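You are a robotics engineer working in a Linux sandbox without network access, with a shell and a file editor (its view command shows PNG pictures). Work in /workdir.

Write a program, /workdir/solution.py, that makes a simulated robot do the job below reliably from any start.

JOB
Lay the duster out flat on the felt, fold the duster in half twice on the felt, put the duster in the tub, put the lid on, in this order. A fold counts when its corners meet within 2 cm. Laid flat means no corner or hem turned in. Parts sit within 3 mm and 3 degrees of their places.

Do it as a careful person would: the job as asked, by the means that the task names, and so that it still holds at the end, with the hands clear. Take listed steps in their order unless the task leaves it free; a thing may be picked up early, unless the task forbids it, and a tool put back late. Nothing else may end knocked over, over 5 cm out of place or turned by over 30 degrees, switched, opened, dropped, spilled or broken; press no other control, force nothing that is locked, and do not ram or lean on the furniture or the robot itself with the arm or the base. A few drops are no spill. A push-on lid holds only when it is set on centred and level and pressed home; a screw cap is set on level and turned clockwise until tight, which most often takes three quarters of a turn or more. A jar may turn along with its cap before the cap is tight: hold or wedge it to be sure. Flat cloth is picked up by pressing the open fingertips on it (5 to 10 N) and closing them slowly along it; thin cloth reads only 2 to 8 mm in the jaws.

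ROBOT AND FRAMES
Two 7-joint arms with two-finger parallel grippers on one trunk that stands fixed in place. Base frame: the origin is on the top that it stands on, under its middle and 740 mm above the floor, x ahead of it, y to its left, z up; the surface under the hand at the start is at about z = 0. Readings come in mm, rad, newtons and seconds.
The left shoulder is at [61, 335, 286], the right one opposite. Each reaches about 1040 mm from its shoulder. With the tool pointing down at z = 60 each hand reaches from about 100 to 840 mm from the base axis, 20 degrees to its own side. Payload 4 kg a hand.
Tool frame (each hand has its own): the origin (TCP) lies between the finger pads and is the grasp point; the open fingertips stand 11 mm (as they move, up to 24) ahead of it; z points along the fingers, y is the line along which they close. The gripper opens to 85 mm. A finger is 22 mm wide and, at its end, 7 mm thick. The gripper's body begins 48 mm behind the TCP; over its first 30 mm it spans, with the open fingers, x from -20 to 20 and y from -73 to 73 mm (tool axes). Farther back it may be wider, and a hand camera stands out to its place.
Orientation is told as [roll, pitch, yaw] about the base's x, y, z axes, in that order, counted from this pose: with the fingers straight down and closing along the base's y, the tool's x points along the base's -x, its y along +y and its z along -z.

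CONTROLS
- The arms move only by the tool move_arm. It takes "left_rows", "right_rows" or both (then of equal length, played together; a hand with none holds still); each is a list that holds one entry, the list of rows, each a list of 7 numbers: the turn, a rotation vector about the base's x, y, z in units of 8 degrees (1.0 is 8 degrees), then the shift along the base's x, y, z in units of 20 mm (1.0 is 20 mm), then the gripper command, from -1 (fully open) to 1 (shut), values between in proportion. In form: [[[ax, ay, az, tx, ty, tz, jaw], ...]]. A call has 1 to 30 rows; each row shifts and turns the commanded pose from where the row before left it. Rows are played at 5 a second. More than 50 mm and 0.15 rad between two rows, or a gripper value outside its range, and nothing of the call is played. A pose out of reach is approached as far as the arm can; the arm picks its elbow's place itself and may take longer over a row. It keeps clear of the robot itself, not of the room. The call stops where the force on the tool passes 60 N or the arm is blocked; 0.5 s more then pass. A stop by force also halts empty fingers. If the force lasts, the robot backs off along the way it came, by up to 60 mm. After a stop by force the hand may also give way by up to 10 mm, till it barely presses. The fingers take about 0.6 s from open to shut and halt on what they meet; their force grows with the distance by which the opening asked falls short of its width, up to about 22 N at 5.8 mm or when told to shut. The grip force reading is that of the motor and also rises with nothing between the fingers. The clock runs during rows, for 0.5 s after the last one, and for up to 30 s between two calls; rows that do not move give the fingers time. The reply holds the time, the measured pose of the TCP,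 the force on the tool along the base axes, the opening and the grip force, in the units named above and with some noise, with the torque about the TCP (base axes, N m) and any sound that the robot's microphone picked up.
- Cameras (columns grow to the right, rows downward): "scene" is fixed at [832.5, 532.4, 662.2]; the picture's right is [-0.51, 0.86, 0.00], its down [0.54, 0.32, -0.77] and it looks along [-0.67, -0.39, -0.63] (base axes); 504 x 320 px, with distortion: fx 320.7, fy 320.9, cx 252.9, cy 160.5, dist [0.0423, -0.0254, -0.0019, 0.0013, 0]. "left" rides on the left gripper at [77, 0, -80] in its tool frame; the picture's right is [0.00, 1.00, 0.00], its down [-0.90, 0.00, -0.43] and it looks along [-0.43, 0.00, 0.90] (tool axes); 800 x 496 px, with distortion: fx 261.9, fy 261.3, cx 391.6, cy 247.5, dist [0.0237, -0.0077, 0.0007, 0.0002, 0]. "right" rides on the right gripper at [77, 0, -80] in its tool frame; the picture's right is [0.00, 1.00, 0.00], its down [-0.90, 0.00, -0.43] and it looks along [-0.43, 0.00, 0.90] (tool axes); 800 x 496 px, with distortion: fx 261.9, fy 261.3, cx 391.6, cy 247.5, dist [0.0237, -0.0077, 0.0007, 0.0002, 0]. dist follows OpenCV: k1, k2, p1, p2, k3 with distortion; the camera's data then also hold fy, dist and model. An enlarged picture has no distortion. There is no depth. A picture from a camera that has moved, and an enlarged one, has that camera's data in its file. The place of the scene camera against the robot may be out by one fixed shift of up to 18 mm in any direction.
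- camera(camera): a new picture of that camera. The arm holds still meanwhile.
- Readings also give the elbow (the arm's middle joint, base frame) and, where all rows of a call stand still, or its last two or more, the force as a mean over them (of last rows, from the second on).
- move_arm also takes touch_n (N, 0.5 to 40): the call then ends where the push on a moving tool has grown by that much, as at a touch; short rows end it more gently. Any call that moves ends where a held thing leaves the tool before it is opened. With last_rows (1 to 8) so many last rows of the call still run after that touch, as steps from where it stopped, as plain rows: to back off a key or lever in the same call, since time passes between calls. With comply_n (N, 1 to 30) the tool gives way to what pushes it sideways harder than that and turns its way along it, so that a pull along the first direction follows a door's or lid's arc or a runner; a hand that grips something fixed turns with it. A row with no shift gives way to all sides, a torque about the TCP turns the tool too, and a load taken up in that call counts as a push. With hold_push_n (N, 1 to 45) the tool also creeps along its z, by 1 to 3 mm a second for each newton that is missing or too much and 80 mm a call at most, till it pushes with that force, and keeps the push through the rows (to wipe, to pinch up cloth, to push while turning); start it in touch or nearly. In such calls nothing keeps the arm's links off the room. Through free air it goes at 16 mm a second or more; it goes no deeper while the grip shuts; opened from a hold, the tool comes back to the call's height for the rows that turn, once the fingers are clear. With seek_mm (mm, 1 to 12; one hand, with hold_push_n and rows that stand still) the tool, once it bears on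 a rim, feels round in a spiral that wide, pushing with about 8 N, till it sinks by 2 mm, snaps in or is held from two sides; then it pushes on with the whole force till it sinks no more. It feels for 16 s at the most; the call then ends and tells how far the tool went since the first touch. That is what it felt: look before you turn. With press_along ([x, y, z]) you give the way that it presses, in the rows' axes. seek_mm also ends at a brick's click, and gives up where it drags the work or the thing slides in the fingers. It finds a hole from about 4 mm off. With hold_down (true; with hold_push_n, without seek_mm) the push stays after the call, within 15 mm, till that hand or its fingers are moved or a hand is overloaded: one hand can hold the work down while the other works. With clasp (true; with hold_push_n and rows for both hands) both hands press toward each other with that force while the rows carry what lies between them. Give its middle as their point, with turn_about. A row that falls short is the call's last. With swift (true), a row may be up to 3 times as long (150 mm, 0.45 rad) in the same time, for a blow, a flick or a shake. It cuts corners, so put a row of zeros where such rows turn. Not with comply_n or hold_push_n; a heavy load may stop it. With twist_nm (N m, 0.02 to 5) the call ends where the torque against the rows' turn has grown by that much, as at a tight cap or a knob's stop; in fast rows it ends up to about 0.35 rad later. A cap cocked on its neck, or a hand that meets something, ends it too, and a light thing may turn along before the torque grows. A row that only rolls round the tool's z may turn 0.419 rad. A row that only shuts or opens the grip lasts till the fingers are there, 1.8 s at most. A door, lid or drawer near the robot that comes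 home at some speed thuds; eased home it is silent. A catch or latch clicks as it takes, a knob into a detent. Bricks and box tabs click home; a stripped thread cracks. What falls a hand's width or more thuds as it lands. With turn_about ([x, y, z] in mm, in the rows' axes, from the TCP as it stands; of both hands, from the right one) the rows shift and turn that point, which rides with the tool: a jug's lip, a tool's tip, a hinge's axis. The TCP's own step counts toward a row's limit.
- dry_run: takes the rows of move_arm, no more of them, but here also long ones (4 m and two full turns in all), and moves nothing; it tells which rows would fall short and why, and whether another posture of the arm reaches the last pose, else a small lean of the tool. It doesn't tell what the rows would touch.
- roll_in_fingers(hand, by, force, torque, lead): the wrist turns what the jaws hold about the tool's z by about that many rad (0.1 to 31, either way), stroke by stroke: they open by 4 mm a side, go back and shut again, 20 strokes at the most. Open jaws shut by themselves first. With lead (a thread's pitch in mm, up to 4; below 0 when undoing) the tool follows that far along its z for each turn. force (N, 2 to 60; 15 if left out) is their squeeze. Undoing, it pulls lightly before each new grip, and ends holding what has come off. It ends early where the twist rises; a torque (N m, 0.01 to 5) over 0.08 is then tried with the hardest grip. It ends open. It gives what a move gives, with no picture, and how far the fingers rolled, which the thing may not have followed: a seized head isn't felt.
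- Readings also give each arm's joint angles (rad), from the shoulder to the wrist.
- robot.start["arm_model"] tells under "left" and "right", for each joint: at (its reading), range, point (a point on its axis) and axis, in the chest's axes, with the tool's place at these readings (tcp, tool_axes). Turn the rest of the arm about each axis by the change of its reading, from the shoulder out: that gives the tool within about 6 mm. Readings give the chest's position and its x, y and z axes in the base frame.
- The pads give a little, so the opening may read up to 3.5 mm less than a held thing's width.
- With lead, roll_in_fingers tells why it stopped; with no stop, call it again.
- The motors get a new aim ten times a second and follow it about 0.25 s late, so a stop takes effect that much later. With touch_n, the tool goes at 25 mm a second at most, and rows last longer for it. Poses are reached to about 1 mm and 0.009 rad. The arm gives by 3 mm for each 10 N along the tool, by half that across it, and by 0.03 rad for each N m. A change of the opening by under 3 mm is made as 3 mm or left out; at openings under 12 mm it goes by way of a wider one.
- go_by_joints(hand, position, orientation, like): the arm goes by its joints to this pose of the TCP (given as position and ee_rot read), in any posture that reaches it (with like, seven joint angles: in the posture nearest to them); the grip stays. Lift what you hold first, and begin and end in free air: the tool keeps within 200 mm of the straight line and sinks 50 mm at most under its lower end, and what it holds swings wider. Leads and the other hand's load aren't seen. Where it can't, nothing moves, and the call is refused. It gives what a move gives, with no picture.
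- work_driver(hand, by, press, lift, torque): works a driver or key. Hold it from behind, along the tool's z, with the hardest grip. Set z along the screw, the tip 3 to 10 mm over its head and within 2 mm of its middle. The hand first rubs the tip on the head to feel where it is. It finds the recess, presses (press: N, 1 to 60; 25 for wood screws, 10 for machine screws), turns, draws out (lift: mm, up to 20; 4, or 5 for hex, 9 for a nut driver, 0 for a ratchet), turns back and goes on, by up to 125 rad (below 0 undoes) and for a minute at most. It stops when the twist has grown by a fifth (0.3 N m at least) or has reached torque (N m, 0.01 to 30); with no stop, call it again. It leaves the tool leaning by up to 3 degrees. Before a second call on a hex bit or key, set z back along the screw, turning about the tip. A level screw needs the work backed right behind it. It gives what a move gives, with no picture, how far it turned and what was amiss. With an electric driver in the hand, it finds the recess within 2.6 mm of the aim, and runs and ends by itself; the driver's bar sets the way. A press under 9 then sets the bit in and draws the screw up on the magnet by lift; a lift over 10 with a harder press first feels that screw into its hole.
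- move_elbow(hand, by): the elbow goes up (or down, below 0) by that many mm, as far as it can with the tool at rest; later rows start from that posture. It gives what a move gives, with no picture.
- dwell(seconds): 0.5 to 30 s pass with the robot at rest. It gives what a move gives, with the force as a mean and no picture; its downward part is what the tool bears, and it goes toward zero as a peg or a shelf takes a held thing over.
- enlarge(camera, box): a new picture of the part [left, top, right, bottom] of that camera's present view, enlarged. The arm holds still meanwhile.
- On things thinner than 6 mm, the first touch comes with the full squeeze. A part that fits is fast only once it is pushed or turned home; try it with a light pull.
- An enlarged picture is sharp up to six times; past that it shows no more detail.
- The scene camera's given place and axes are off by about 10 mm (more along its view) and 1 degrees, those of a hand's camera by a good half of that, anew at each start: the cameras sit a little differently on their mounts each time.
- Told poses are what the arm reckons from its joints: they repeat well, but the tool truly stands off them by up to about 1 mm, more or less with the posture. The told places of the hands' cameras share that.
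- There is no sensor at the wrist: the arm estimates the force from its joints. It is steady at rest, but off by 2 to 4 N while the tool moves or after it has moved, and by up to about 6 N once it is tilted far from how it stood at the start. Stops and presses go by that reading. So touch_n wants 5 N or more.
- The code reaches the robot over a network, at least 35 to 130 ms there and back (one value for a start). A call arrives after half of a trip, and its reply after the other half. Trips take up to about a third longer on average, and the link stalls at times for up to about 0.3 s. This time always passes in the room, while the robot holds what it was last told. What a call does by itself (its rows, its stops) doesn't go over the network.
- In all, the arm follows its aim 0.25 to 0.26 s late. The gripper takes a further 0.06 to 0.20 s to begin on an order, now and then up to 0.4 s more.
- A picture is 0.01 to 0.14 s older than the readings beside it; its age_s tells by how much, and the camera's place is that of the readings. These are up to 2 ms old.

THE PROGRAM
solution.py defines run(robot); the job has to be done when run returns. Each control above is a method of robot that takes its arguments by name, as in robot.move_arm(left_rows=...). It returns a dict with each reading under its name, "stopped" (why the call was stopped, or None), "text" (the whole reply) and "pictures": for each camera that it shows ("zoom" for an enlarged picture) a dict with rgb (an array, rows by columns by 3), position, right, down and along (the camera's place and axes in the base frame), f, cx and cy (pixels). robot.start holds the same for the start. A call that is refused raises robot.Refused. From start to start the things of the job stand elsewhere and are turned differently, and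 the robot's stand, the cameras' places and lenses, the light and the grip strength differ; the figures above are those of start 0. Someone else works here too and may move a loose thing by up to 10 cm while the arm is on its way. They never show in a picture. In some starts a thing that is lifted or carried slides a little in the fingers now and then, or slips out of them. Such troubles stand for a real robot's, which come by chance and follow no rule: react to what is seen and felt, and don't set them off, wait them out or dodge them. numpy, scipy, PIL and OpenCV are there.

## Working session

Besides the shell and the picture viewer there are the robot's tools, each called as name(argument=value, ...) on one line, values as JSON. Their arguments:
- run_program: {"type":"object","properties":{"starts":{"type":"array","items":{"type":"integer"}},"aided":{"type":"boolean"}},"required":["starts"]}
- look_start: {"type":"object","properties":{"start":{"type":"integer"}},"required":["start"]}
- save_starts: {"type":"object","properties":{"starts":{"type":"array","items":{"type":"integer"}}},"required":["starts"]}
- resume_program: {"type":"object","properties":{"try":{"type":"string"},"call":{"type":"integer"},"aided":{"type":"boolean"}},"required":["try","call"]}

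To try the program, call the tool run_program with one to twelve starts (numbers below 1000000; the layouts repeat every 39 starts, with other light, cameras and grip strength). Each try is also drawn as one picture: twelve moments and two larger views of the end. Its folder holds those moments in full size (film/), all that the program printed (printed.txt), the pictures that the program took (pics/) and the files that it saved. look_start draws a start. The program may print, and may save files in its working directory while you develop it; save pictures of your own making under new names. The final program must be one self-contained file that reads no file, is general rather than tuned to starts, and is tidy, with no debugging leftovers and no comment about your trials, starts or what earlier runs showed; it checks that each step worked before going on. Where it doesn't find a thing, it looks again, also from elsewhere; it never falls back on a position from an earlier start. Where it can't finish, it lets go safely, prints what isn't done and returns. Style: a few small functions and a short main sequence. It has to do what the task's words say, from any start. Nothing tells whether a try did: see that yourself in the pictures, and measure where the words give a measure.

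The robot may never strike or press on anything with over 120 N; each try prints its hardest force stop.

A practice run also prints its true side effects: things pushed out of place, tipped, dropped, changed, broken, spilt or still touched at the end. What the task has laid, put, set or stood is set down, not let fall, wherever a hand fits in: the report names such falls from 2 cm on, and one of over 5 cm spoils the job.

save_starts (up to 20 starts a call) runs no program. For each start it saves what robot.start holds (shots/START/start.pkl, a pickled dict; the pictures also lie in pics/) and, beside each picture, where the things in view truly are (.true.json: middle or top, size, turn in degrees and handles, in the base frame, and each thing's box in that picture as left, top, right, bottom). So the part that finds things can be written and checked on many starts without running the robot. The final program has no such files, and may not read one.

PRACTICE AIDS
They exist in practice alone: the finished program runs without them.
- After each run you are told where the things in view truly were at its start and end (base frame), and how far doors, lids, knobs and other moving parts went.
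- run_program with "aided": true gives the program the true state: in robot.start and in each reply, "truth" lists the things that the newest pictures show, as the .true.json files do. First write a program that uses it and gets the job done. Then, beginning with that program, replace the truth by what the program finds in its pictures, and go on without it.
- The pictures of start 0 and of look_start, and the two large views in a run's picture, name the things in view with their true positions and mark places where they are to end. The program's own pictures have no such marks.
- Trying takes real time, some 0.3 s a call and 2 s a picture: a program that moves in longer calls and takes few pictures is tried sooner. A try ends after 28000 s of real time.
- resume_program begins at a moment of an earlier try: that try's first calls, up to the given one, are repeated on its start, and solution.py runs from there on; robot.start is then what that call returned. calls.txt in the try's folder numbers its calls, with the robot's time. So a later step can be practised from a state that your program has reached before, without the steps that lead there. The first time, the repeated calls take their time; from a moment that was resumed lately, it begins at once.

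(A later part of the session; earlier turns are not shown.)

```bash
cd /workdir; cat src/e_cloth.py
```

```text
# ---------------------------------------------------------------- pinching and laying cloth

def middle_of(poses):
    return np.mean([pose.at for pose in poses.values()])


def stances(bench, poses):
    """(cost, poses) with the leans that the arms need; near the table a hand's two fingers stay level."""
    cost, leant = 0, {}
    for hand, pose in poses.items():
        way, inward = np.exp(1j * pose.yaw), middle_of(poses) - pose.at
        splay = way * along(inward, way) / (abs(inward) + 1) * max(0, 100 - abs(inward)) / 800
        strain, leant[hand] = bench.stance(hand, pose._replace(lean=pose.lean + splay), ANY_LEAN if pose.z > 40 else SIDE_LEAN * way)
        cost += strain
    return cost + crowding(leant), leant


def touching(poses):
    """The poses shifted so that the lower edges of leaning fingertips touch where their middles were."""
    return {hand: pose._replace(at=pose.at + 9 * pose.lean / max(abs(pose.lean), 0.2)) for hand, pose in poses.items()}


def pinch_stances(bench, grips):
    """(cost, poses) for every way to share the grips out among the hands, the best first."""
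    found = []
    for hands, sides in product(permutations(HANDS, len(grips)), product((1j, -1j), repeat=len(grips))):
        cost, poses = stances(bench, {hand: Pose(grip.at, 0, wound(hand, grip.at, np.angle(grip.inward * side)), 0j)
                                      for hand, grip, side in zip(hands, grips, sides)})
        found.append((cost, touching(poses)))
    return sorted(found, key=cost_of)


def clutter(bench, points, overhang=-20):
    """The cost of cloth lying at these points, off the felt or against other things."""
    gaps = [overhang - outside(bench.felt, points), FELT.side / 2 + along(points - bench.felt.at, bench.wall),
            outside(bench.tub, points) - 20, outside(bench.lid, points) - 12]
    gaps += [abs(points - post) - 66 for post in (MAST, *SHOULDER.values())]
    return sum((max(0, -gap.min()) / 11) ** 2 for gap in gaps)


def rectangle(length, width):
    ring = np.exp(2j * np.pi * np.arange(48) / 48)
    ring /= np.maximum(abs(ring.real), abs(ring.imag))
    return (ring.real * length + 1j * ring.imag * width) / 2


def lay_plans(bench, held, ahead, lay, limit=OUT):
    """(cost, way, path) for hanging the cloth over a spot's far end (4 stops) and drawing it down; the best first."""
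    middle, height, plans = middle_of(held), max(pose.z for pose in held.values()), []
    high = lay.length + 50
    for spot_cost, centre, way in lay.spots:
        end, turn = centre + way * lay.behind, np.angle(way / ahead)
        across = end - way * lay.run - middle
        stops = [(middle + across * share, turn * share, max(z * high, min(height, high)))
                 for share, z in ((0, 0.45), (0.3, 0.9), (0.65, 1), (1, 1))]
        stops += [(end + way * s, turn, z) for s, z in ((15 - lay.run, lay.length + 22), (130 - lay.run, lay.length - 35),
                                                        (-lay.length / 2 + 8, lay.length / 2 - 5), (-15, 32), (10, 14), (0, 2))]
        base, worst, path = spot_cost + abs(turn) / 3 + abs(across) / 800, 0, []
        for at, angle, z in reversed(stops):
            if base + worst >= limit:
                break
            cost, poses = stances(bench, {hand: Pose(at + (pose.at - middle) * np.exp(1j * angle), z, pose.yaw + angle, 0j)
                                          for hand, pose in held.items()})
            worst, path = max(worst, cost), [poses] + path
        if base + worst < limit:
            plans.append((base + worst, way, path))
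            limit = min(limit, base + worst + 2)
    return sorted(plans, key=cost_of)


def best_move(bench, moves):
    """Of (cost, move)s the one that costs least with the arms' strain, its pinching poses and the path after them.

    After hitches the choice is left more and more to chance, so that they are not repeated."""
    limit, best = min(moves, key=cost_of)[0] + 3 * OUT, None
    for doubt, move in sorted(moves, key=cost_of):
        for cost, poses in pinch_stances(bench, move.grips) if doubt < limit else ():
            base = doubt + cost / 2 + bench.random.uniform(0, 0.6 + 3 * min(bench.hitches, 5))
            if cost < OUT and base < limit:
                for lay_cost, _, path in lay_plans(bench, poses, move.ahead, move.lay, min(OUT, 2 * (limit - base)))[:1]:
                    limit, best = base + lay_cost / 2, (move, poses, path)
    if not best:
        raise Hitch('the duster lies out of reach')
    return best


def hover(bench, poses, widths, then, ring=None):
    """Takes the open fingers over their places; with a ring, sees that the duster still lies so."""
    bench.arms.jaws.update(zip(poses, widths))
    bench.go({hand: backed_off(pose, 70) for hand, pose in poses.items()}, then)
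    for hand, pose in poses.items() if ring is not None and bench.hitches < 2 else ():
        if not still_there(bench.picture(hand), ring, pose.at, 11 if hand in bench.mounts else 24):
            raise Hitch('the duster has been moved')


def touch_down(bench, poses):
    bench.arms.follow([{hand: backed_off(pose, 22) for hand, pose in poses.items()}], 20)
    bench.arms.feel([{hand: backed_off(pose, 1) for hand, pose in poses.items()}], 5, 7)


def pinch(bench, poses, force, creeps=(0, 0)):
    """Presses the hovering fingers on the cloth and shuts them, each hand creeping as given; a miss is tried farther in."""
    arms, width = bench.arms, max(bench.arms.jaws[hand] for hand in poses)
    touch_down(bench, poses)
    arms.rub(dict(zip(poses, creeps)), 0, force, 6)
    for (hand, pose), creep in zip(poses.items(), creeps):
        if creep and not arms.holds(hand):
            deeper = {hand: pose._replace(at=pose.at + 12 * unit(creep))}
            arms.follow([{hand: backed_off(arms.pose(hand), 25)}], 20)
            arms.jaws[hand] = width
            touch_down(bench, deeper)
            arms.rub({hand: creep}, 0, force + 2, 6)
    bench.creeps = {hand: creep / np.exp(1j * poses[hand].yaw) for hand, creep in zip(poses, creeps)}
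    if not all(map(arms.holds, poses)):
        wipe_off(bench, width + 6)
        raise Hitch('the pinch took nothing')


def try_hold(bench, hands, width):
    """Lifts the pinched cloth a little, and lays it back if a hand turns out to have lost it."""
    arms, down = bench.arms, bench.arms.poses(hands)
    arms.play(arms.rows([raised(down, 35)] * 3, 12, 0.14))
    if not all(map(arms.holds, hands)):
        arms.play(arms.rows([raised(down, 3)], 12, 0.14))
        wipe_off(bench, width + 6)
        raise Hitch('the pinch did not hold')


def hang(bench, hands, ahead, lay):
    """Carries the cloth to where it hangs ready to be laid; returns the way that it will be drawn and that path."""
    for _, way, path in lay_plans(bench, bench.arms.poses(hands), ahead, lay, 2 * OUT)[:6]:
        if bench.arms.can_follow(path):
            bench.arms.follow(path[:4])
            bench.arms.right_elbows(hands)
            bench.duster = middle_of(path[-1]) - way * lay.behind
            return way, path[4:]
    raise Hitch('there is no way to lay the duster from this hold')


def wipe_off(bench, width):
    """Lets go of a pinch on the table: the fingers press and wipe back the way they crept as they open."""
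    arms = bench.arms
    held = arms.poses(bench.creeps)
    bench.last_held = [pose.at for pose in held.values()]
    arms.rub({hand: -1.47 * bench.creeps[hand] * np.exp(1j * pose.yaw) for hand, pose in held.items()}, width, 5, 3)
    arms.follow([raised(arms.poses(held), 70)], 25)


def set_down(bench):
    """After a hitch: one hand lowers what is still held, on the felt if it can; then the hands let go and rise."""
    arms = bench.arms
    bench.hitches += 1
    high = [hand for hand in HANDS if arms.holds(hand) and arms.pose(hand).z > 40]
    if high:
        hand = min(high, key=lambda hand: abs(bench.middle - SHOULDER[hand]))
        arms.set_jaws([OTHER[hand]], 45)
        with suppress(Hitch):
            yaw = bearing(hand, bench.middle) - bearing(hand, arms.pose(hand).at) + arms.pose(hand).yaw
            bench.go({hand: bench.stance(hand, Pose(bench.middle, 60, yaw, 0j))[1]})
        arms.feel([{hand: arms.pose(hand)._replace(z=10)}], 20, 10)
        bench.duster = arms.pose(hand).at
    for hand in HANDS:
        arms.set_jaws([hand], max(arms.jaws[hand], 45))
    for hand in HANDS:
        if arms.pose(hand).z < 90:
            arms.play(arms.rows([{hand: backed_off(arms.pose(hand), 90 - arms.pose(hand).z)}], 25, 0.14))


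def felt_spots(bench, length, width, onward):
    """The best (cost, middle, way)s for cloth of this size on the felt; onward(middle, way) costs the next step."""
    spots, shape = [], rectangle(length, width)
    room = (FELT.side - width) / 2 - 12
    for way in bench.felt.axis * np.exp(2j * np.pi * np.arange(24) / 24):
        fits = sorted([(clutter(bench, middle + way * shape) + abs(middle - bench.middle) / 400, middle)
                       for middle in grid(bench.felt.at, room, room / 4, bench.felt.axis).ravel()], key=cost_of)
        spots += [(cost, middle, way) for cost, middle in fits if cost < fits[0][0] + 1]
    spots = sorted(spots, key=cost_of)
    spots = [spot for spot in spots if spot[0] < spots[0][0] + 4]
    spots = sorted([(cost + onward(middle, way), middle, way) for cost, middle, way in spots[::len(spots) // 150 + 1]], key=cost_of)
    kept = []
    for cost, middle, way in spots:
        if not any(abs(way - other) < 0.3 and abs(middle - near) < 45 for _, near, other in kept):
            kept.append((cost - spots[0][0], middle, way))
    return kept[:16]


# ---------------------------------------------------------------- spreading the duster

CORNER_WIDTH, CREASE_WIDTH = 38, 46
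GRIP_TURNS = ((0, 0), (2.5, 0.7), (2.5, -0.7))  # (doubt, turn of the fingers from a corner's diagonal)s


def corner_grip(corner, turn=0):
    return Grip(corner.at + corner.inward * np.clip(29 - corner.blunt, 18, 27), corner.inward * np.exp(1j * turn))


def plan_lays(bench):
    """Plans how the duster is laid on the felt, from a hem or from one corner, so that two hands reach it afterwards."""
    def two_hands(middle, outwards, size):
        return pinch_stances(bench, [Grip(middle + size * out, -out) for out in outwards])[0][0] / 2

    def onward(middle, way):
        costs = (extra + two_hands(middle, hem * unit(1 + np.array([1j, -1j])), 178) for extra, hem in ((0, -way), (1, 1j * way), (1, -1j * way)))
        tail, over_edge = next(costs), max(0, along(bench.felt.at - middle + 236 * way, bench.wall) - 150) / 50
        return over_edge + (tail if tail < 1.5 else min(tail, *costs))
    bench.middle = bench.felt.at
    bench.hem = Lay(266, 350, 114, felt_spots(bench, DUSTER_SIDE, DUSTER_SIDE, onward))
    bench.middle = middle = bench.hem.spots[0][1]
    kite = np.r_[np.linspace(-250, 200, 12), 100j, -100j]
    drapes = [(clutter(bench, middle + way * kite, 30) / 2 + min(two_hands(middle, (way, -way), 160), 6), middle, way)
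              for way in bench.felt.axis * np.exp(2j * np.pi * np.arange(12) / 12)]
    bench.drape = Lay(380, 440, 165, sorted(drapes, key=cost_of))


def falseness(corner):
    """How little this looks like one of the duster's own corners, lying open."""
    return min(max((corner.angle - np.pi / 2) / 0.25, (np.pi / 2 - corner.angle) / 0.8) + max(0, corner.blunt - 3) / 4, 4)


def spreading_moves(ring, drape, hem, last_held):
    """(doubt, move)s: two corners for two hands, best those of one hem; else any point of the outline for one hand."""
    corners, moves = corners_of(ring), []
    for a, b in permutations(corners, 2):
        length, ahead = abs(b.at - a.at), -1j * unit(b.at - a.at)
        beyond = along(ring - a.at, ahead)
        if length > 150 and beyond.max() < 25 - beyond.min():
            lesser, greater = sorted(map(falseness, (a, b)))
            doubt = lesser + greater / 2 + max(0, 285 - length) / 50 + 1.5 * (length > 325) + beyond.max() / 25
            doubt += sum(abs(corner.at - at) < 75 for corner in (a, b) for at in last_held) ** 2 * (len(last_held) - 1) * 0.6
            moves += [(doubt + one + other, Move([corner_grip(a, turn), corner_grip(b, other_turn)], ahead, hem))
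                      for (one, turn), (other, other_turn) in product(GRIP_TURNS, repeat=2)]
    for corner in corners:
        moves.append((11 + falseness(corner) - abs(corner.at - ring.mean()) / 150, Move([corner_grip(corner)], -corner.inward, drape)))
    for point, inward in zip(ring[::25], 1j * unit(np.roll(ring, -8) - np.roll(ring, 8))[::25]):
        moves.append((15, Move([Grip(point + 24 * inward, inward)], -inward, drape)))
    return moves


def stretch(bench, sure):
    """Draws the hands apart until the cloth between them is taut: by a little where it is sure to be a whole hem."""
    arms = bench.arms

    def apart(by):
        held = arms.poses()
        return [{hand: pose._replace(at=pose.at + by / 2 * unit(pose.at - middle_of(held))) for hand, pose in held.items()}]

    def span():
        return abs(arms.pose('left').at - arms.pose('right').at)
    arms.follow(apart(np.clip(234 - span(), 5, 12) if sure else 4), 3)
    if not sure and arms.feel(apart(max(266 - span(), 4)), 2, 3.5):
        arms.follow(apart(-5))


def spread(bench, ring, moves):
    """One round of lifting the duster and laying it down again."""
    nearly_flat = area(ring) > 0.89 * DUSTER_SIDE ** 2
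    move, poses, path = best_move(bench, moves)
    hands = list(poses)
    hover(bench, poses, [CORNER_WIDTH] * 2, path, ring if nearly_flat else None)
    pinch(bench, poses, 7, [grip.inward * (CORNER_WIDTH / 2 - 2) for grip in move.grips])
    try_hold(bench, hands, CORNER_WIDTH)
    way, path = hang(bench, hands, move.ahead, move.lay)
    if len(hands) == 2:
        stretch(bench, nearly_flat and abs(move.grips[0].at - move.grips[1].at) > 238)
        _, path = hang(bench, hands, way, move.lay)
    bench.arms.follow(path[:3], 25)
    bench.arms.right_elbows(hands)
    bench.arms.follow(path[3:], 25)
    wipe_off(bench, CORNER_WIDTH + 6)


def smooth(bench, ring):
    """Presses on both ends of each slack hem that two hands reach, and pulls it straight."""
    arms, quad = bench.arms, quad_of(ring)
    spots = quad + 26 * unit(ring.mean() - quad)
    for ends, slack in zip(zip(spots, np.roll(spots, -1)), DUSTER_SIDE - abs(np.roll(quad, -1) - quad)):
        way = unit(ends[1] - ends[0])
        cost, poses = min((stances(bench, {hand: Pose(at, 0, wound(hand, at, np.angle(way * turn)), 0j) for hand, at, turn in zip(hands, ends, turns)})
                           for hands, turns in product(permutations(HANDS), product(QUARTERS, repeat=2))), key=cost_of)
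        if slack > 6 and cost < OUT / 2:
            hover(bench, poses, (0, 0), ())
            touch_down(bench, poses)
            arms.rub(dict(zip(poses, np.array([-1, 1]) * way * min(7 + slack / 2, 22))), 0, 6, 4)
            arms.follow([raised(arms.poses(), 60)], 25)


def turned_in(ring):
    """The corners of the open duster that have no point; each with its place if it had one."""
    quad, found = quad_of(ring), []
    for index, (before, corner, after) in enumerate(zip(np.roll(quad, 1), quad, np.roll(quad, -1))):
        inward = unit(unit(before - corner) + unit(after - corner))
        depth = along(ring - corner, inward)
        if depth.min() > 10 or np.ptp(along(ring[depth < depth.min() + 8], 1j * inward)) > 31:
            found.append(Corner(corner, inward, np.pi / 2, depth.min(), index))
    return found


def sweep_out(bench, ring, corner):
    """Pins the cloth behind a corner with one finger, while the other skims outward and opens what lies folded on top."""
    arms, width = bench.arms, np.clip(2 * corner.blunt + 12, 38, 80)
    cost, poses = pinch_stances(bench, [Grip(corner.at + corner.inward * (width + 6), corner.inward)])[0]
    if cost < OUT:
        poses = {hand: pose._replace(lean=pose.lean - 0.04 * corner.inward) for hand, pose in poses.items()}
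        hover(bench, poses, [0], ())
        touch_down(bench, poses)
        arms.rub({hand: -corner.inward * width / 2 for hand in poses}, width, 5, 4)
        arms.follow([raised(arms.poses(poses), 70)], 25)


def turn_over(bench, ring, corner):
    """Lifts the duster by its sides, away from this corner, and lays it on its face: what was tucked under is on top."""
    moves, lay = [], Lay(212, 296, 63, bench.hem.spots)
    for first in (corner.index + 1, corner.index + 2):
        a, b, c, d = np.roll(quad_of(ring), -first)
        across, ways = unit(b - a), (unit(d - a), unit(c - b))
        grips = [Grip(a + 80 * ways[0] + 18 * across, ways[0]), Grip(b + 80 * ways[1] - 18 * across, ways[1])]
        moves.append((0, Move(grips, unit(sum(ways)), lay)))
    move, poses, path = best_move(bench, moves)
    hover(bench, poses, [CREASE_WIDTH] * 2, path, ring)
    pinch(bench, poses, 7)
    try_hold(bench, HANDS, CREASE_WIDTH)
    path = hang(bench, HANDS, move.ahead, lay)[1]
    bench.arms.follow(path[:-2] + [raised(path[-1], 9)], 25)
    release_crease(bench)


def release_crease(bench):
    bench.last_held = [pose.at for pose in bench.arms.poses().values()]
    bench.arms.set_jaws(HANDS, 18)
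    bench.arms.follow([raised(bench.arms.poses(), 70)], 25)


def lies_open(bench, ring, share):
    """Whether the duster lies on the felt as a square that covers this share of its full size."""
    quad = quad_of(ring)
    return (area(ring) > share * DUSTER_SIDE ** 2 and outside(bench.felt, ring).max() < 8
            and abs(quad - np.roll(quad, 1)).min() > share * DUSTER_SIDE)


def lies_flat(bench, ring):
    """Whether the duster lies fully open on the felt, with four pointed corners and straight hems."""
    return (lies_open(bench, ring, 0.945) and outside(bench.felt, ring).max() < 0 and not turned_in(ring)
            and all(stray < 12 for _, _, stray in sides_of(ring, corners_of(ring))))


def sweep_corners(bench, ring, corners):
    for corner in corners:
        sweep_out(bench, ring, corner)
    return bench.outline() if corners else ring


def tidy(bench, ring):
    """Opens the corners of the open duster and straightens its hems; returns its outline then."""
    for _ in range(2):
        ring = sweep_corners(bench, ring, turned_in(ring))
        if not lies_open(bench, ring, 0.86) or any(corner.blunt > 13 for corner in turned_in(ring)):
            break
        smooth(bench, ring)
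        ring = bench.outline()
        if lies_flat(bench, ring) or not lies_open(bench, ring, 0.93):
            break
    return ring


def untuck(bench, ring):
    """Turns the duster over, opens the corners at its far end and lays it out from there."""
    def far(at):
        return min(abs(at - held) for held in bench.last_held) > 120
    turn_over(bench, ring, max(turned_in(ring), key=lambda corner: corner.blunt))
    ring = bench.outline()
    ring = sweep_corners(bench, ring, [corner for corner in turned_in(ring) if far(corner.at)])
    spread(bench, ring, [(doubt + 6 * sum(not far(grip.at) for grip in move.grips), move)
                         for doubt, move in spreading_moves(ring, bench.drape, bench.hem, [])])


def flatten(bench, ring):
    """Lays the duster out, beginning with this outline, until it lies flat; returns its outline then."""
    untidy = 0
    while bench.has_time():
        try:
            ring = bench.outline() if ring is None else ring
            if lies_open(bench, ring, 0.86) and bench.hitches < 2:
                ring = tidy(bench, ring)
                if lies_flat(bench, ring):
                    return ring
            tucked = lies_open(bench, ring, 0.84) and bool(turned_in(ring))
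            untidy += tucked
            if tucked and untidy % 2 == 0:
                untuck(bench, ring)
            else:
                crowded = 6 * bench.hitches * (outside(bench.felt, ring.mean()) > 0)
                spread(bench, ring, [(doubt + crowded * len(move.grips), move)
                                     for doubt, move in spreading_moves(ring, bench.drape, bench.hem, bench.last_held)])
            bench.hitches = 0
        except Hitch:
            set_down(bench)
        ring = None
    raise Hitch('the duster does not come to lie flat')
```

```bash
cd /workdir; cat src/f_fold.py src/f_tub.py
```

```text
# ---------------------------------------------------------------- folding

HALF = DUSTER_SIDE / 2
# The hands' ways as (ahead of the folded duster's middle, height)s. Held by a hem, the far half is drawn down backwards
# and the near half is brought forward over it. Held by a crease, both halves are drawn down together.
HEM_LAY = ((154, 276), (84, 235), (-31, 195), (-66, 135), (-72, 88), (-12, 52), (33, 3))
CREASE_LAY = ((-153, 160), (-143, 125), (-78, 100), (-13, 65), (37, 28), (62, 11))
LANDING = ((-14, 42, 0.2), (9, 27, 0.35), (6, 7, 0.3), (6, 3, 0))  # (ahead of the end, height, slant of the fingers)s
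HEM_SPAN = 292
CREASE_PINCHES = ((44, 0), (42, 2), (46, 1), (44, 4), (40, 0))  # (opening, shift from the middle)s for one try after another
TWO_LAYERS = 2.6, 5.8  # what the jaws read when they clamp a loop of both layers


def carried(held, to, turn, z):
    """The hands' poses after they are taken together to that middle and height, and turned about it."""
    spin, level = np.exp(1j * turn), np.mean([pose.z for pose in held.values()])
    return {hand: Pose(to + (pose.at - middle_of(held)) * spin, z + pose.z - level, pose.yaw + turn, pose.lean * spin)
            for hand, pose in held.items()}


def steady_stances(bench, stops, limit, upright=False):
    """(cost, first poses) with one sideways lean for each hand that serves at all the stops; the first may have to be upright."""
    cost, leans = 0, {}
    for hand in stops[0]:
        best = limit, 0
        for lean in [0] if upright and not leans else SIDE_LEAN:
            worst = 40 * lean ** 2
            for pose in (stop[hand] for stop in stops):
                if worst < best[0]:
                    worst = max(worst, 40 * lean ** 2 + bench.strain(hand, pose._replace(lean=pose.lean + lean * np.exp(1j * pose.yaw))))
            best = min(best, (worst, lean), key=cost_of)
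        cost, leans[hand] = cost + best[0], best[1]
        if cost >= limit:
            return np.inf, None
    leant = [{hand: pose._replace(lean=pose.lean + leans[hand] * np.exp(1j * pose.yaw)) for hand, pose in stop.items()} for stop in stops]
    cost += max(map(crowding, leant))
    return (cost, leant[0]) if cost < limit else (np.inf, None)


def holds_of(grips, splays=(0, 0)):
    """Every way to share two grips out among the hands, which lean apart by these angles."""
    apart = unit(grips[1].at - grips[0].at)
    for hands, sides in product(permutations(HANDS), product((1j, -1j), repeat=2)):
        yield {hand: Pose(grip.at, 0, wound(hand, grip.at, np.angle(grip.inward * side)), splay * apart)
               for hand, grip, side, splay in zip(hands, grips, sides, splays)}


def fold_path(held, ahead, lay, middle, way):
    """Lifts what is held (3 stops), and lays it down that way so that the folded duster has its middle there."""
    start, (run, top), turn = middle_of(held), lay[0], np.angle(way / ahead)
    rise = [carried(held, start + (middle + way * run - start) * share, turn * share, top * z) for share, z in ((0, 0.55), (0.1, 0.95), (0.55, 1))]
    return rise + [carried(held, middle + way * s, turn, z) for s, z in lay]


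def fold_cost(bench, held, ahead, lay, middle, way, limit):
    """(cost, pinching poses) for a fold by this hold."""
    path = fold_path(held, ahead, lay, middle, way)
    effort = abs(np.angle(way / ahead)) / 2 + abs(middle - middle_of(held)) / 400
    cost, poses = steady_stances(bench, [held, path[-1]] + [path[3]] * (lay is CREASE_LAY), limit - effort, lay is CREASE_LAY)
    for stop in (3, 5, 7, 1) if poses and lay is HEM_LAY else ():
        if cost + effort < limit:
            cost = max(cost, stances(bench, fold_path(poses, ahead, lay, middle, way)[stop])[0])
    return cost + effort, poses


def best_fold(bench, holds, lay, spots):
    """Of (poses, the side that they face)s and spots, the easiest: its pinching poses, side, lay, middle and way."""
    best, limit = None, 2 * OUT
    holds = [(held, ahead) for held, ahead in holds if steady_stances(bench, [held], OUT, lay is CREASE_LAY)[0] < OUT]
    for (spot_cost, middle, way), (held, ahead) in product(spots, holds):
        if spot_cost < limit and along(way, ahead) > -0.1:
            cost, poses = fold_cost(bench, held, ahead, lay, middle, way, min(OUT, limit - spot_cost))
            if cost < min(OUT, limit - spot_cost):
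                best, limit = (touching(poses), ahead, lay, middle, way), spot_cost + cost
    if not best:
        raise Hitch('the hands do not reach to fold the duster')
    return best


def fold_spots(bench, width, trail, onward):
    """(cost, middle, way)s on the felt for a folded duster that first touches at the trail; onward(middle, way) costs the next step."""
    spots, shape = [], rectangle(HALF + 30, width + 16)
    for way in bench.felt.axis * np.exp(2j * np.pi * np.arange(12) / 12):
        for middle in grid(bench.felt.at, 105, 52.5, bench.felt.axis).ravel():
            cost = clutter(bench, middle + way * shape, -10) + clutter(bench, middle + way * (np.linspace(-0.5j, 0.5j, 7) * width + trail), 30) / 8
            if cost < 3:
                spots.append((cost + onward(middle, way), middle, way))
    return sorted(spots, key=cost_of)


def crease_holds(hems, fold):
    """The holds across the doubled duster, at these points of its hems and of its folded edge."""
    across = unit(fold - hems)
    grips = [Grip(hems + 8 * across, 1j * across), Grip(fold - 8 * across, 1j * across)]
    return list(product(holds_of(grips, (0, -0.22)), (1j * across, -1j * across)))


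def second_fold_cost(bench, middle, way):
    """How hard the doubled duster is to fold again from there, and then to turn its creases toward the tub."""
    best = OUT
    for (held, ahead), shift in product(crease_holds(middle + 73 * way, middle - 73 * way), (0, -60)):
        best = min(best, fold_cost(bench, held, ahead, CREASE_LAY, middle + shift * ahead, ahead, best)[0])
    return best + 1.2 * (1 + along(way, unit(bench.tub.at - middle)))


def facing(ring, way):
    """The outline's corners, beginning with the side that faces that way."""
    quad = quad_of(ring)
    return np.roll(quad, -np.argmax(along(quad + np.roll(quad, -1), way)))


def corner_seen(bench, hand, near, inward, reach):
    """Where the hand's own camera sees the duster's corner, lying open near that place."""
    ring = duster_ring([bench.picture(hand)], near, 120, 0.8, bench.felt, bench.tub)
    for corner in corners_of(ring) if ring is not None else ():
        if abs(corner.at - near) < reach and along(corner.inward, inward) > 0.95 and abs(corner.angle - 1.5) < 0.35 and corner.blunt < 7:
            return corner.at - corner.inward * corner.blunt
    raise Hitch('a corner does not lie open where it should')


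def lay_far_half(bench, path, inwards):
    """Hangs the duster and lays its far half, anew while a corner of that tucks under; returns where these corners lie."""
    for tries_left in (2, 1, 0):
        bench.arms.follow(path[:4])
        bench.arms.right_elbows(HANDS)
        bench.arms.follow(path[4:-1], 25)
        try:
            return {hand: corner_seen(bench, hand, path[-1][hand].at - 43 * inward, inward, 70) for hand, inward in inwards.items()}
        except Hitch:
            if not tries_left:
                raise
            path = path[5:2:-1] + path[3:]


def spanning(poses, span):
    return {hand: pose._replace(at=middle_of(poses) + span / 2 * unit(pose.at - middle_of(poses))) for hand, pose in poses.items()}


def fold_once(bench, ring):
    """Takes the flat duster by two corners and lays these on the other two; returns the way to the folded edge."""
    arms, quad, holds = bench.arms, quad_of(ring), []
    for a, b in zip(quad, np.roll(quad, -1)):
        across = unit(b - a)
        grips = [Grip(a + (11 + 27j) * across, 1j * across), Grip(b + (-11 + 27j) * across, 1j * across)]
        holds += [(held, -1j * across) for held in holds_of(grips)]
    spots = fold_spots(bench, DUSTER_SIDE, 125, lambda *spot: second_fold_cost(bench, *spot))
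    poses, ahead, lay, middle, way = best_fold(bench, holds, HEM_LAY, spots)
    inwards = {hand: unit(unit(middle_of(poses) - pose.at) - ahead) for hand, pose in poses.items()}
    hover(bench, poses, [CORNER_WIDTH] * 2, fold_path(poses, ahead, lay, middle, way))
    corners = {hand: corner_seen(bench, hand, min(quad, key=lambda at: abs(at - pose.at)), inwards[hand], 22) for hand, pose in poses.items()}
    pinch(bench, poses, 7, [-ahead * (CORNER_WIDTH / 2 - 2)] * 2)
    held = {hand: pose._replace(at=arms.pose(hand).at) for hand, pose in poses.items()}
    span = abs(held['left'].at - held['right'].at) + max(0, HEM_SPAN - abs(corners['left'] - corners['right']))
    try_hold(bench, HANDS, CORNER_WIDTH)
    path, bench.duster = [stances(bench, stop)[1] for stop in fold_path(spanning(held, span), ahead, lay, middle, way)], middle
    mates = lay_far_half(bench, path, {hand: inward * way / ahead for hand, inward in inwards.items()})
    spin = unit((mates['left'] - mates['right']) / (corners['left'] - corners['right']))
    landing = [spanning({hand: Pose(mates[hand] + (pose.at - corners[hand] + ahead * s) * spin, z, pose.yaw + np.angle(spin), (pose.lean + ahead * slant) * spin)
                         for hand, pose in held.items()}, span) for s, z, slant in LANDING]
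    arms.follow(landing, 15)
    wipe_off(bench, CORNER_WIDTH + 6)
    return -ahead * spin


def shifted(poses, by):
    return {hand: pose._replace(at=pose.at + by) for hand, pose in poses.items()}


def take_crease(bench, poses, ahead, width):
    """Pinches up a loop of the doubled duster; at the hems the jaws must read both layers, or the inner one would fall out."""
    arms, (at_hems, _) = bench.arms, poses
    pinch(bench, poses, 8, [ahead * (width / 2 - 2)] * 2)
    if not TWO_LAYERS[0] - 0.4 * (bench.hitches > 1) < arms.state[at_hems + '_opening'] < TWO_LAYERS[1]:
        wipe_off(bench, width + 6)
        raise Hitch('the pinch missed a layer')
    return {hand: pose._replace(at=arms.pose(hand).at) for hand, pose in poses.items()}


def fold_again(bench, ring, to_crease):
    """Lifts the doubled duster across its middle and lays it down fourfold; returns the ways to its first and second crease."""
    quad = facing(ring, -to_crease)
    across, (width, shift) = 1j * unit(quad[1] - quad[0]), CREASE_PINCHES[bench.hitches % len(CREASE_PINCHES)]
    depths = along(ring - quad[:2].mean(), across)[abs(along(ring - quad.mean(), 1j * across)) < 26]
    hems, fold = (quad.mean() + across * (depths[side].mean() - along(quad.mean() - quad[0], across)) for side in (depths < 60, depths > 60))

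    def to_first(way):
        return 1j * way * np.sign(along(1j * way, across) or 1)

    def onward(middle, way):
        return stowing_plan(bench, middle + 72 * (way + to_first(way)), to_first(way), way, ROUGH_LEANS)[0]
    poses, *lay = best_fold(bench, crease_holds(hems, fold), CREASE_LAY, fold_spots(bench, HALF + 30, -140, onward))
    poses = shifted(poses, -shift * lay[0])
    hover(bench, poses, [width] * 2, fold_path(poses, *lay), ring)
    path, bench.duster = fold_path(take_crease(bench, poses, lay[0], width), *lay), lay[-2]
    bench.arms.follow(path[:4], 25)
    bench.arms.follow(path[4:], 20)
    release_crease(bench)
    return [across * lay[-1] / lay[0], lay[-1]]


def is_folded(bench, ring, to_crease, width):
    """Whether the duster lies on the felt as a neat oblong; a layer that is askew or short makes another stand out."""
    quad = facing(ring, to_crease)
    local = (ring - quad[:2].mean()) / (1j * unit(quad[1] - quad[0]))
    return (HALF - 22 < local.real.max() < HALF + 10 and width - 20 < np.ptp(local.imag) < width + 14
            and area(ring) > 0.84 * HALF * width and outside(bench.felt, ring).max() < 5)


# ---------------------------------------------------------------- the tub

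# The folded corner's way along a diagonal of the tub, as (ahead of its middle, toward the first crease, height)s.
TUB_LAY = ((-200, 32, 30), (-165, 32, 70), (-100, 32, 72), (-20, 22, 70), (45, 12, 58), (72, 8, 34), (76, 8, 14))
TUB_LEANS = [complex(ahead, aside) for aside in (0, 0.15, -0.15, 0.3, -0.3) for ahead in (0.2, 0.4, 0, -0.2)]
ROUGH_LEANS = [0.3, 0.2 + 0.25j, 0.2 - 0.25j]
BITE_WIDTH, DRAWBAR = 40, 90


def run_up(bench, grip, goal, way):
    """(cost, the fingers' places, their turns) for towing the duster like a trailer, to arrive at the goal heading that way."""
    ahead, t, found = -grip.inward, np.linspace(0, 1, 9)[:, None], []
    start, end = grip.at - DRAWBAR * ahead, goal - DRAWBAR * way
    for handle in (20, 45, 85, 140):
        controls = np.array([start, start + handle * ahead, end - handle * way, end])
        track = (t ** np.arange(4) * (1 - t) ** np.arange(3, -1, -1) * [1, 3, 3, 1]) @ controls
        headings = unit((t ** np.arange(3) * (1 - t) ** np.arange(2, -1, -1) * [1, 2, 1]) @ np.diff(controls) + 1e-6)
        places, turns = track + DRAWBAR * headings, np.unwrap(np.angle(headings / ahead))
        slews = abs(np.angle(np.diff(places) / (headings[1:] + headings[:-1])))
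        cost = abs(np.diff(places)) @ (1 / 400 + np.maximum(slews - 0.6, 0) ** 2 / 30)
        cost += clutter(bench, np.r_[track + 45j * headings, track - 45j * headings, places[:-1]], 150) / 16
        found.append((cost, places, turns))
    return min(found, key=cost_of)


def tub_path(bench, pose, places, turns, lay, lean):
    """Tows the duster to the tub (8 stops), and draws it over the rim and down inside."""
    over_lid = outside(bench.lid, places) < 25
    tow = [Pose(at, 30 + 18 * high, pose.yaw + turn, pose.lean + (lean - pose.lean) * share)
           for at, high, turn, share in zip(places, over_lid, turns, np.linspace(0, 0.7, len(places)))]
    return tow[1:] + [Pose(at, z, tow[-1].yaw, lean) for at, z in lay[1:]]


def stowing_plan(bench, tip, to_first, to_second, leans):
    """(cost, hand, pinching pose, path) for the easiest way to take the duster to the tub by its folded corner."""
    ahead, side = unit(to_first + to_second), 1j * np.sign((to_first / to_second).imag)
    grip, best = Grip(tip + ahead * (6 * side - 16), -ahead), (3 * OUT, None, None, None)
    pinches = [(hand, *bench.stance(hand, Pose(grip.at, 0, yaw, 0.03 * grip.inward), SIDE_LEAN * np.exp(1j * yaw)))
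               for hand in HANDS for yaw in wound(hand, grip.at, np.angle(ahead * np.array([1j, -1j])))]
    for way in bench.tub.axis * unit(1 + 1j) * QUARTERS:
        lay = [(bench.tub.at + way * (s + aside * side), z) for s, aside, z in TUB_LAY]
        tow_cost, *tow = run_up(bench, grip, lay[0][0], way)
        for (hand, pinch_cost, pose), lean in product(pinches, leans):
            cost = tow_cost + pinch_cost + 20 * abs(pose.lean) ** 2 + 15 * lean.imag ** 2 + 3 * (lean.real - 0.25) ** 2
            if cost < best[0]:
                path = tub_path(bench, pose, *tow, lay, way * lean)
                cost += max(bench.strain(hand, path[k]) for k in (3, 9, -1))
                best = min(best, (cost, hand, pose, path), key=cost_of)
    return best


def stow(bench, ring, to_first, to_second):
    """Takes the corner where both creases meet, from which no layer can fall away, and slides the duster into the tub."""
    arms, quad, ahead = bench.arms, quad_of(ring), unit(to_first + to_second)
    corner, bench.tub = quad[np.argmax(along(quad, ahead))], bench.measure(TUB, bench.tub)
    _, hand, pose, path = stowing_plan(bench, corner + ahead * along(ring - corner, ahead).max(), to_first, to_second, TUB_LEANS)
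    if not hand:
        raise Hitch('no hand reaches both the duster and the tub')
    path = [{hand: stop} for stop in path]
    hover(bench, {hand: pose}, [BITE_WIDTH], path, ring)
    pinch(bench, {hand: pose}, 9, [-ahead * (BITE_WIDTH / 2 - 3)])
    arms.follow([raised(arms.poses([hand]), 14)] + path[:9], 18)
    if strayed(bench.picture(hand), TUB, bench.tub) and not bench.hitches:
        arms.follow([raised(path[7], -15)], 18)
        raise Hitch('the tub has been moved')
    arms.follow(path[9:-2], 18)
    if arms.feel(path[-2:], 5, 12) and arms.pose(hand).z > 25:
        raise Hitch('the hand met the tub')
    arms.set_jaws([hand], 24)
    arms.follow([raised(arms.poses([hand]), 70)], 20)


def tub_contents(bench):
    """The outline of the duster if most of it lies in the tub, else None."""
    bench.tub = bench.measure(FULL_TUB, bench.tub)
    ring = duster_ring([bench.view], bench.tub.at, 200, 1.2, bench.felt, None)
    return ring if ring is not None and outside(bench.tub, ring.mean()) < 0 else None


def lies_neatly(bench, ring):
    """Whether the duster is still folded to a square, and nowhere reaches up to the rim."""
    sides, (x, y, z) = cv2.minAreaRect(np.float32(np.c_[ring.real, ring.imag]))[1], bench.view.frame(bench.view.mount)[0]
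    at_rim = ring + (complex(x, y) - ring) * (TUB.top - 6) / z
    return outside(bench.tub, at_rim).max() < -2 and HALF - 28 < min(sides) and max(sides) < HALF + 18 and area(ring) > 0.86 * np.prod(sides)


def fetch_out(bench, ring):
    """Lifts the duster out of the tub and lays it on the felt."""
    middle = bench.tub.at + (ring.mean() - bench.tub.at) * min(1, 25 / abs(ring.mean() - bench.tub.at))
    moves = [(0, Move([Grip(middle, way)], ahead, bench.drape)) for way in bench.tub.axis * QUARTERS[:2] for ahead in QUARTERS]
    move, poses, path = best_move(bench, moves)
    hover(bench, raised(poses, 14), [BITE_WIDTH], path)
    pinch(bench, raised(poses, 14), 8)
    bench.arms.follow(hang(bench, list(poses), move.ahead, move.lay)[1], 25)
    wipe_off(bench, CORNER_WIDTH)


def fold_and_stow(bench):
    """Takes each step only when the pictures show that the one before it worked; else it begins anew."""
    creases, stowed = [], False
    while bench.has_time():
        try:
            ring = tub_contents(bench) if stowed else None
            if ring is not None:
                if len(creases) == 2 and lies_neatly(bench, ring):
                    return
                creases = []
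                fetch_out(bench, ring)
            ring, stowed = bench.outline(), False
            if bench.hitches > 4:
                creases = []
            if len(creases) == 2 and is_folded(bench, ring, creases[1], HALF):
                stowed = True
                stow(bench, ring, *creases)
            elif len(creases) == 1 and is_folded(bench, ring, creases[0], DUSTER_SIDE):
                creases = fold_again(bench, ring, creases[0])
            else:
                creases = []
                creases = [fold_once(bench, flatten(bench, ring))]
            bench.hitches = 0
        except Hitch:
            set_down(bench)
    raise Hitch('it does not come to lie folded in the tub')


# ---------------------------------------------------------------- the lid

KNOB = 28
ASKEW_LID = LID._replace(top=33)


def sized_up(view, kind, seen):
    """The true place of a lid that was looked for at the kind's height, and its true height, from its apparent size."""
    x, y, z = view.frame(view.mount)[0]
    scale = kind.side / seen.side
    return Square(complex(x, y) + (seen.at - complex(x, y)) * scale, seen.axis, kind.side), z - (z - kind.top) * scale


def find_lid(bench):
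    """The lid and the height of its top: on the table, on the tub, or roughly where it leans on something."""
    for attempt in range(6):
        view = bench.look_down(bench.lid.at, 270, bench.lid.axis)
        rough = search([view], ASKEW_LID, bench.lid.at, 130)
        if rough and abs(rough.at - bench.lid.at) < 35:
            seen = refine([view], ASKEW_LID, rough)
            if seen or attempt > 1:
                return sized_up(view, ASKEW_LID, seen) if seen else (rough, ASKEW_LID.top)
        bench.lid = rough or search(bench.all_views(), ASKEW_LID, bench.felt.at, 550) or bench.tub
    raise Hitch('the lid is not to be seen')


def moved_with(pose, lid, goal, about=0):
    """The hand's pose that puts the lid square on the goal's place, by a turn of about that much."""
    turn = about + np.angle((goal.axis / lid.axis / np.exp(1j * about)) ** 4) / 4
    return Pose(goal.at + (pose.at - lid.at) * np.exp(1j * turn), pose.z, pose.yaw + turn, pose.lean * np.exp(1j * turn))


def lid_plan(bench, lid, top, goal):
    """The hand, its pose at the knob just over the lid's plate, and its turn for taking the lid to the goal."""
    found = []
    for hand, heading, lean, quarter in product(HANDS, np.arange(12) * np.pi / 6, SIDE_LEAN, QUARTERS):
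        turn = np.angle(goal.axis * quarter / lid.axis)
        if abs(turn) < 2:
            knob = Pose(lid.at, top + 14 + 11 * abs(lean), wound(hand, lid.at, heading), lean * np.exp(1j * heading))
            take = backed_off(knob, -12)
            put = moved_with(take, lid, goal, turn)
            strain = max(bench.strain(hand, pose._replace(z=110)) for pose in (take, between(take, put, 0.5), put))
            found.append((strain + 12 * lean ** 2 + abs(turn) / 2, hand, take, turn))
    return min(found, key=cost_of)[1:]


def grip_knob(bench, hand, take, lid, top):
    """Lowers the open fingers round the knob while the lid is seen to stay, and shuts them."""
    arms = bench.arms
    arms.jaws[hand] = 66
    bench.go({hand: backed_off(take, 55)})
    for back in (30, 0):
        seen = locate(bench.picture(hand), LID._replace(top=top), lid.at, 130)
        if not seen or abs(seen.at - lid.at) > (15 if top == ASKEW_LID.top else 5):
            raise Hitch('the lid has been moved')
        arms.feel([{hand: backed_off(take, back)}], 5, 9)
    arms.set_jaws([hand], KNOB + 6)
    arms.set_jaws([hand], 0)
    if abs(arms.state[hand + '_opening'] - KNOB) > 5:
        raise Hitch('the knob was missed')


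def lower_lid(bench, hand, goal, top, turn=0):
    """Carries the gripped lid over the goal, squares it by sight, and presses it down; tells if it came to that height."""
    arms, pose = bench.arms, bench.arms.pose(hand)
    clear = pose._replace(z=max(pose.z + 10, 82))
    arms.follow([{hand: clear}, {hand: moved_with(clear, bench.lid, goal, turn)}], 20)
    pose, view = arms.pose(hand), bench.picture(hand)
    kind = LID._replace(top=pose.z - 3)
    bench.lid, height = sized_up(view, kind, locate(view, kind, pose.at, 30) or goal._replace(side=LID.side))
    home = moved_with(pose, bench.lid, goal)._replace(z=pose.z - height + top)
    arms.follow([{hand: home._replace(z=home.z + 14)}], 15)
    arms.feel([{hand: home._replace(z=home.z - 9)}], 3, 15)
    bench.lid = goal
    if 3.5 < arms.pose(hand).z - home.z < 10 and top > LID.top:
        arms.play({hand: [[0] * 6 + [1]] * 2}, hold_push_n=15, seek_mm=5, press_along=[0, 0, -1])
    return arms.pose(hand).z - home.z < 3.5


def let_go(bench):
    """Sets down what is held, opens the fingers and draws low hands back."""
    arms = bench.arms
    for hand in HANDS:
        if arms.holds(hand) and arms.state[hand + '_contact_force'][2] < 8:
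            arms.feel([{hand: arms.pose(hand)._replace(z=6)}], 5, 9)
        if arms.jaws[hand] < 60:
            arms.set_jaws([hand], 60)
        if arms.pose(hand).z < 100:
            arms.play(arms.rows([{hand: backed_off(arms.pose(hand), 50)}], 25, 0.14))


def put_lid_on(bench):
    """Seats the lid on the tub; where it does not go home it is laid on the felt, and tub and lid are measured anew."""
    aside, seated = Square(bench.middle, bench.felt.axis, LID.side), False
    for _ in range(10):
        try:
            lid, top = find_lid(bench)
            bench.lid = lid
            if seated and abs(top - SEATED_LID.top) < 5 and abs(lid.at - bench.tub.at) < 15:
                return
            seated, goal = False, aside
            if top < 20:
                goal = bench.tub = bench.measure(FULL_TUB, bench.tub)
            hand, take, turn = lid_plan(bench, lid, top, goal)
            grip_knob(bench, hand, take, lid, top)
            seated = goal is not aside and lower_lid(bench, hand, goal, SEATED_LID.top, turn)
            if not seated:
                lower_lid(bench, hand, aside, LID.top, turn if goal is aside else 0)
        except Hitch:
            pass
        let_go(bench)
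    raise Hitch('it does not go home')


def run(robot):
    bench = Bench(robot)
    for step, undone in ((survey, 'nothing is done'), (fold_and_stow, 'the duster is not put away and the lid is not on'),
                         (put_lid_on, 'the lid is not on')):
        try:
            step(bench)
        except (Hitch, robot.Refused) as hitch:
            print(f'Unfinished, {undone}: {hitch}.')
            return let_go(bench)
    print('The duster lies folded in the tub and the lid is on.')
```

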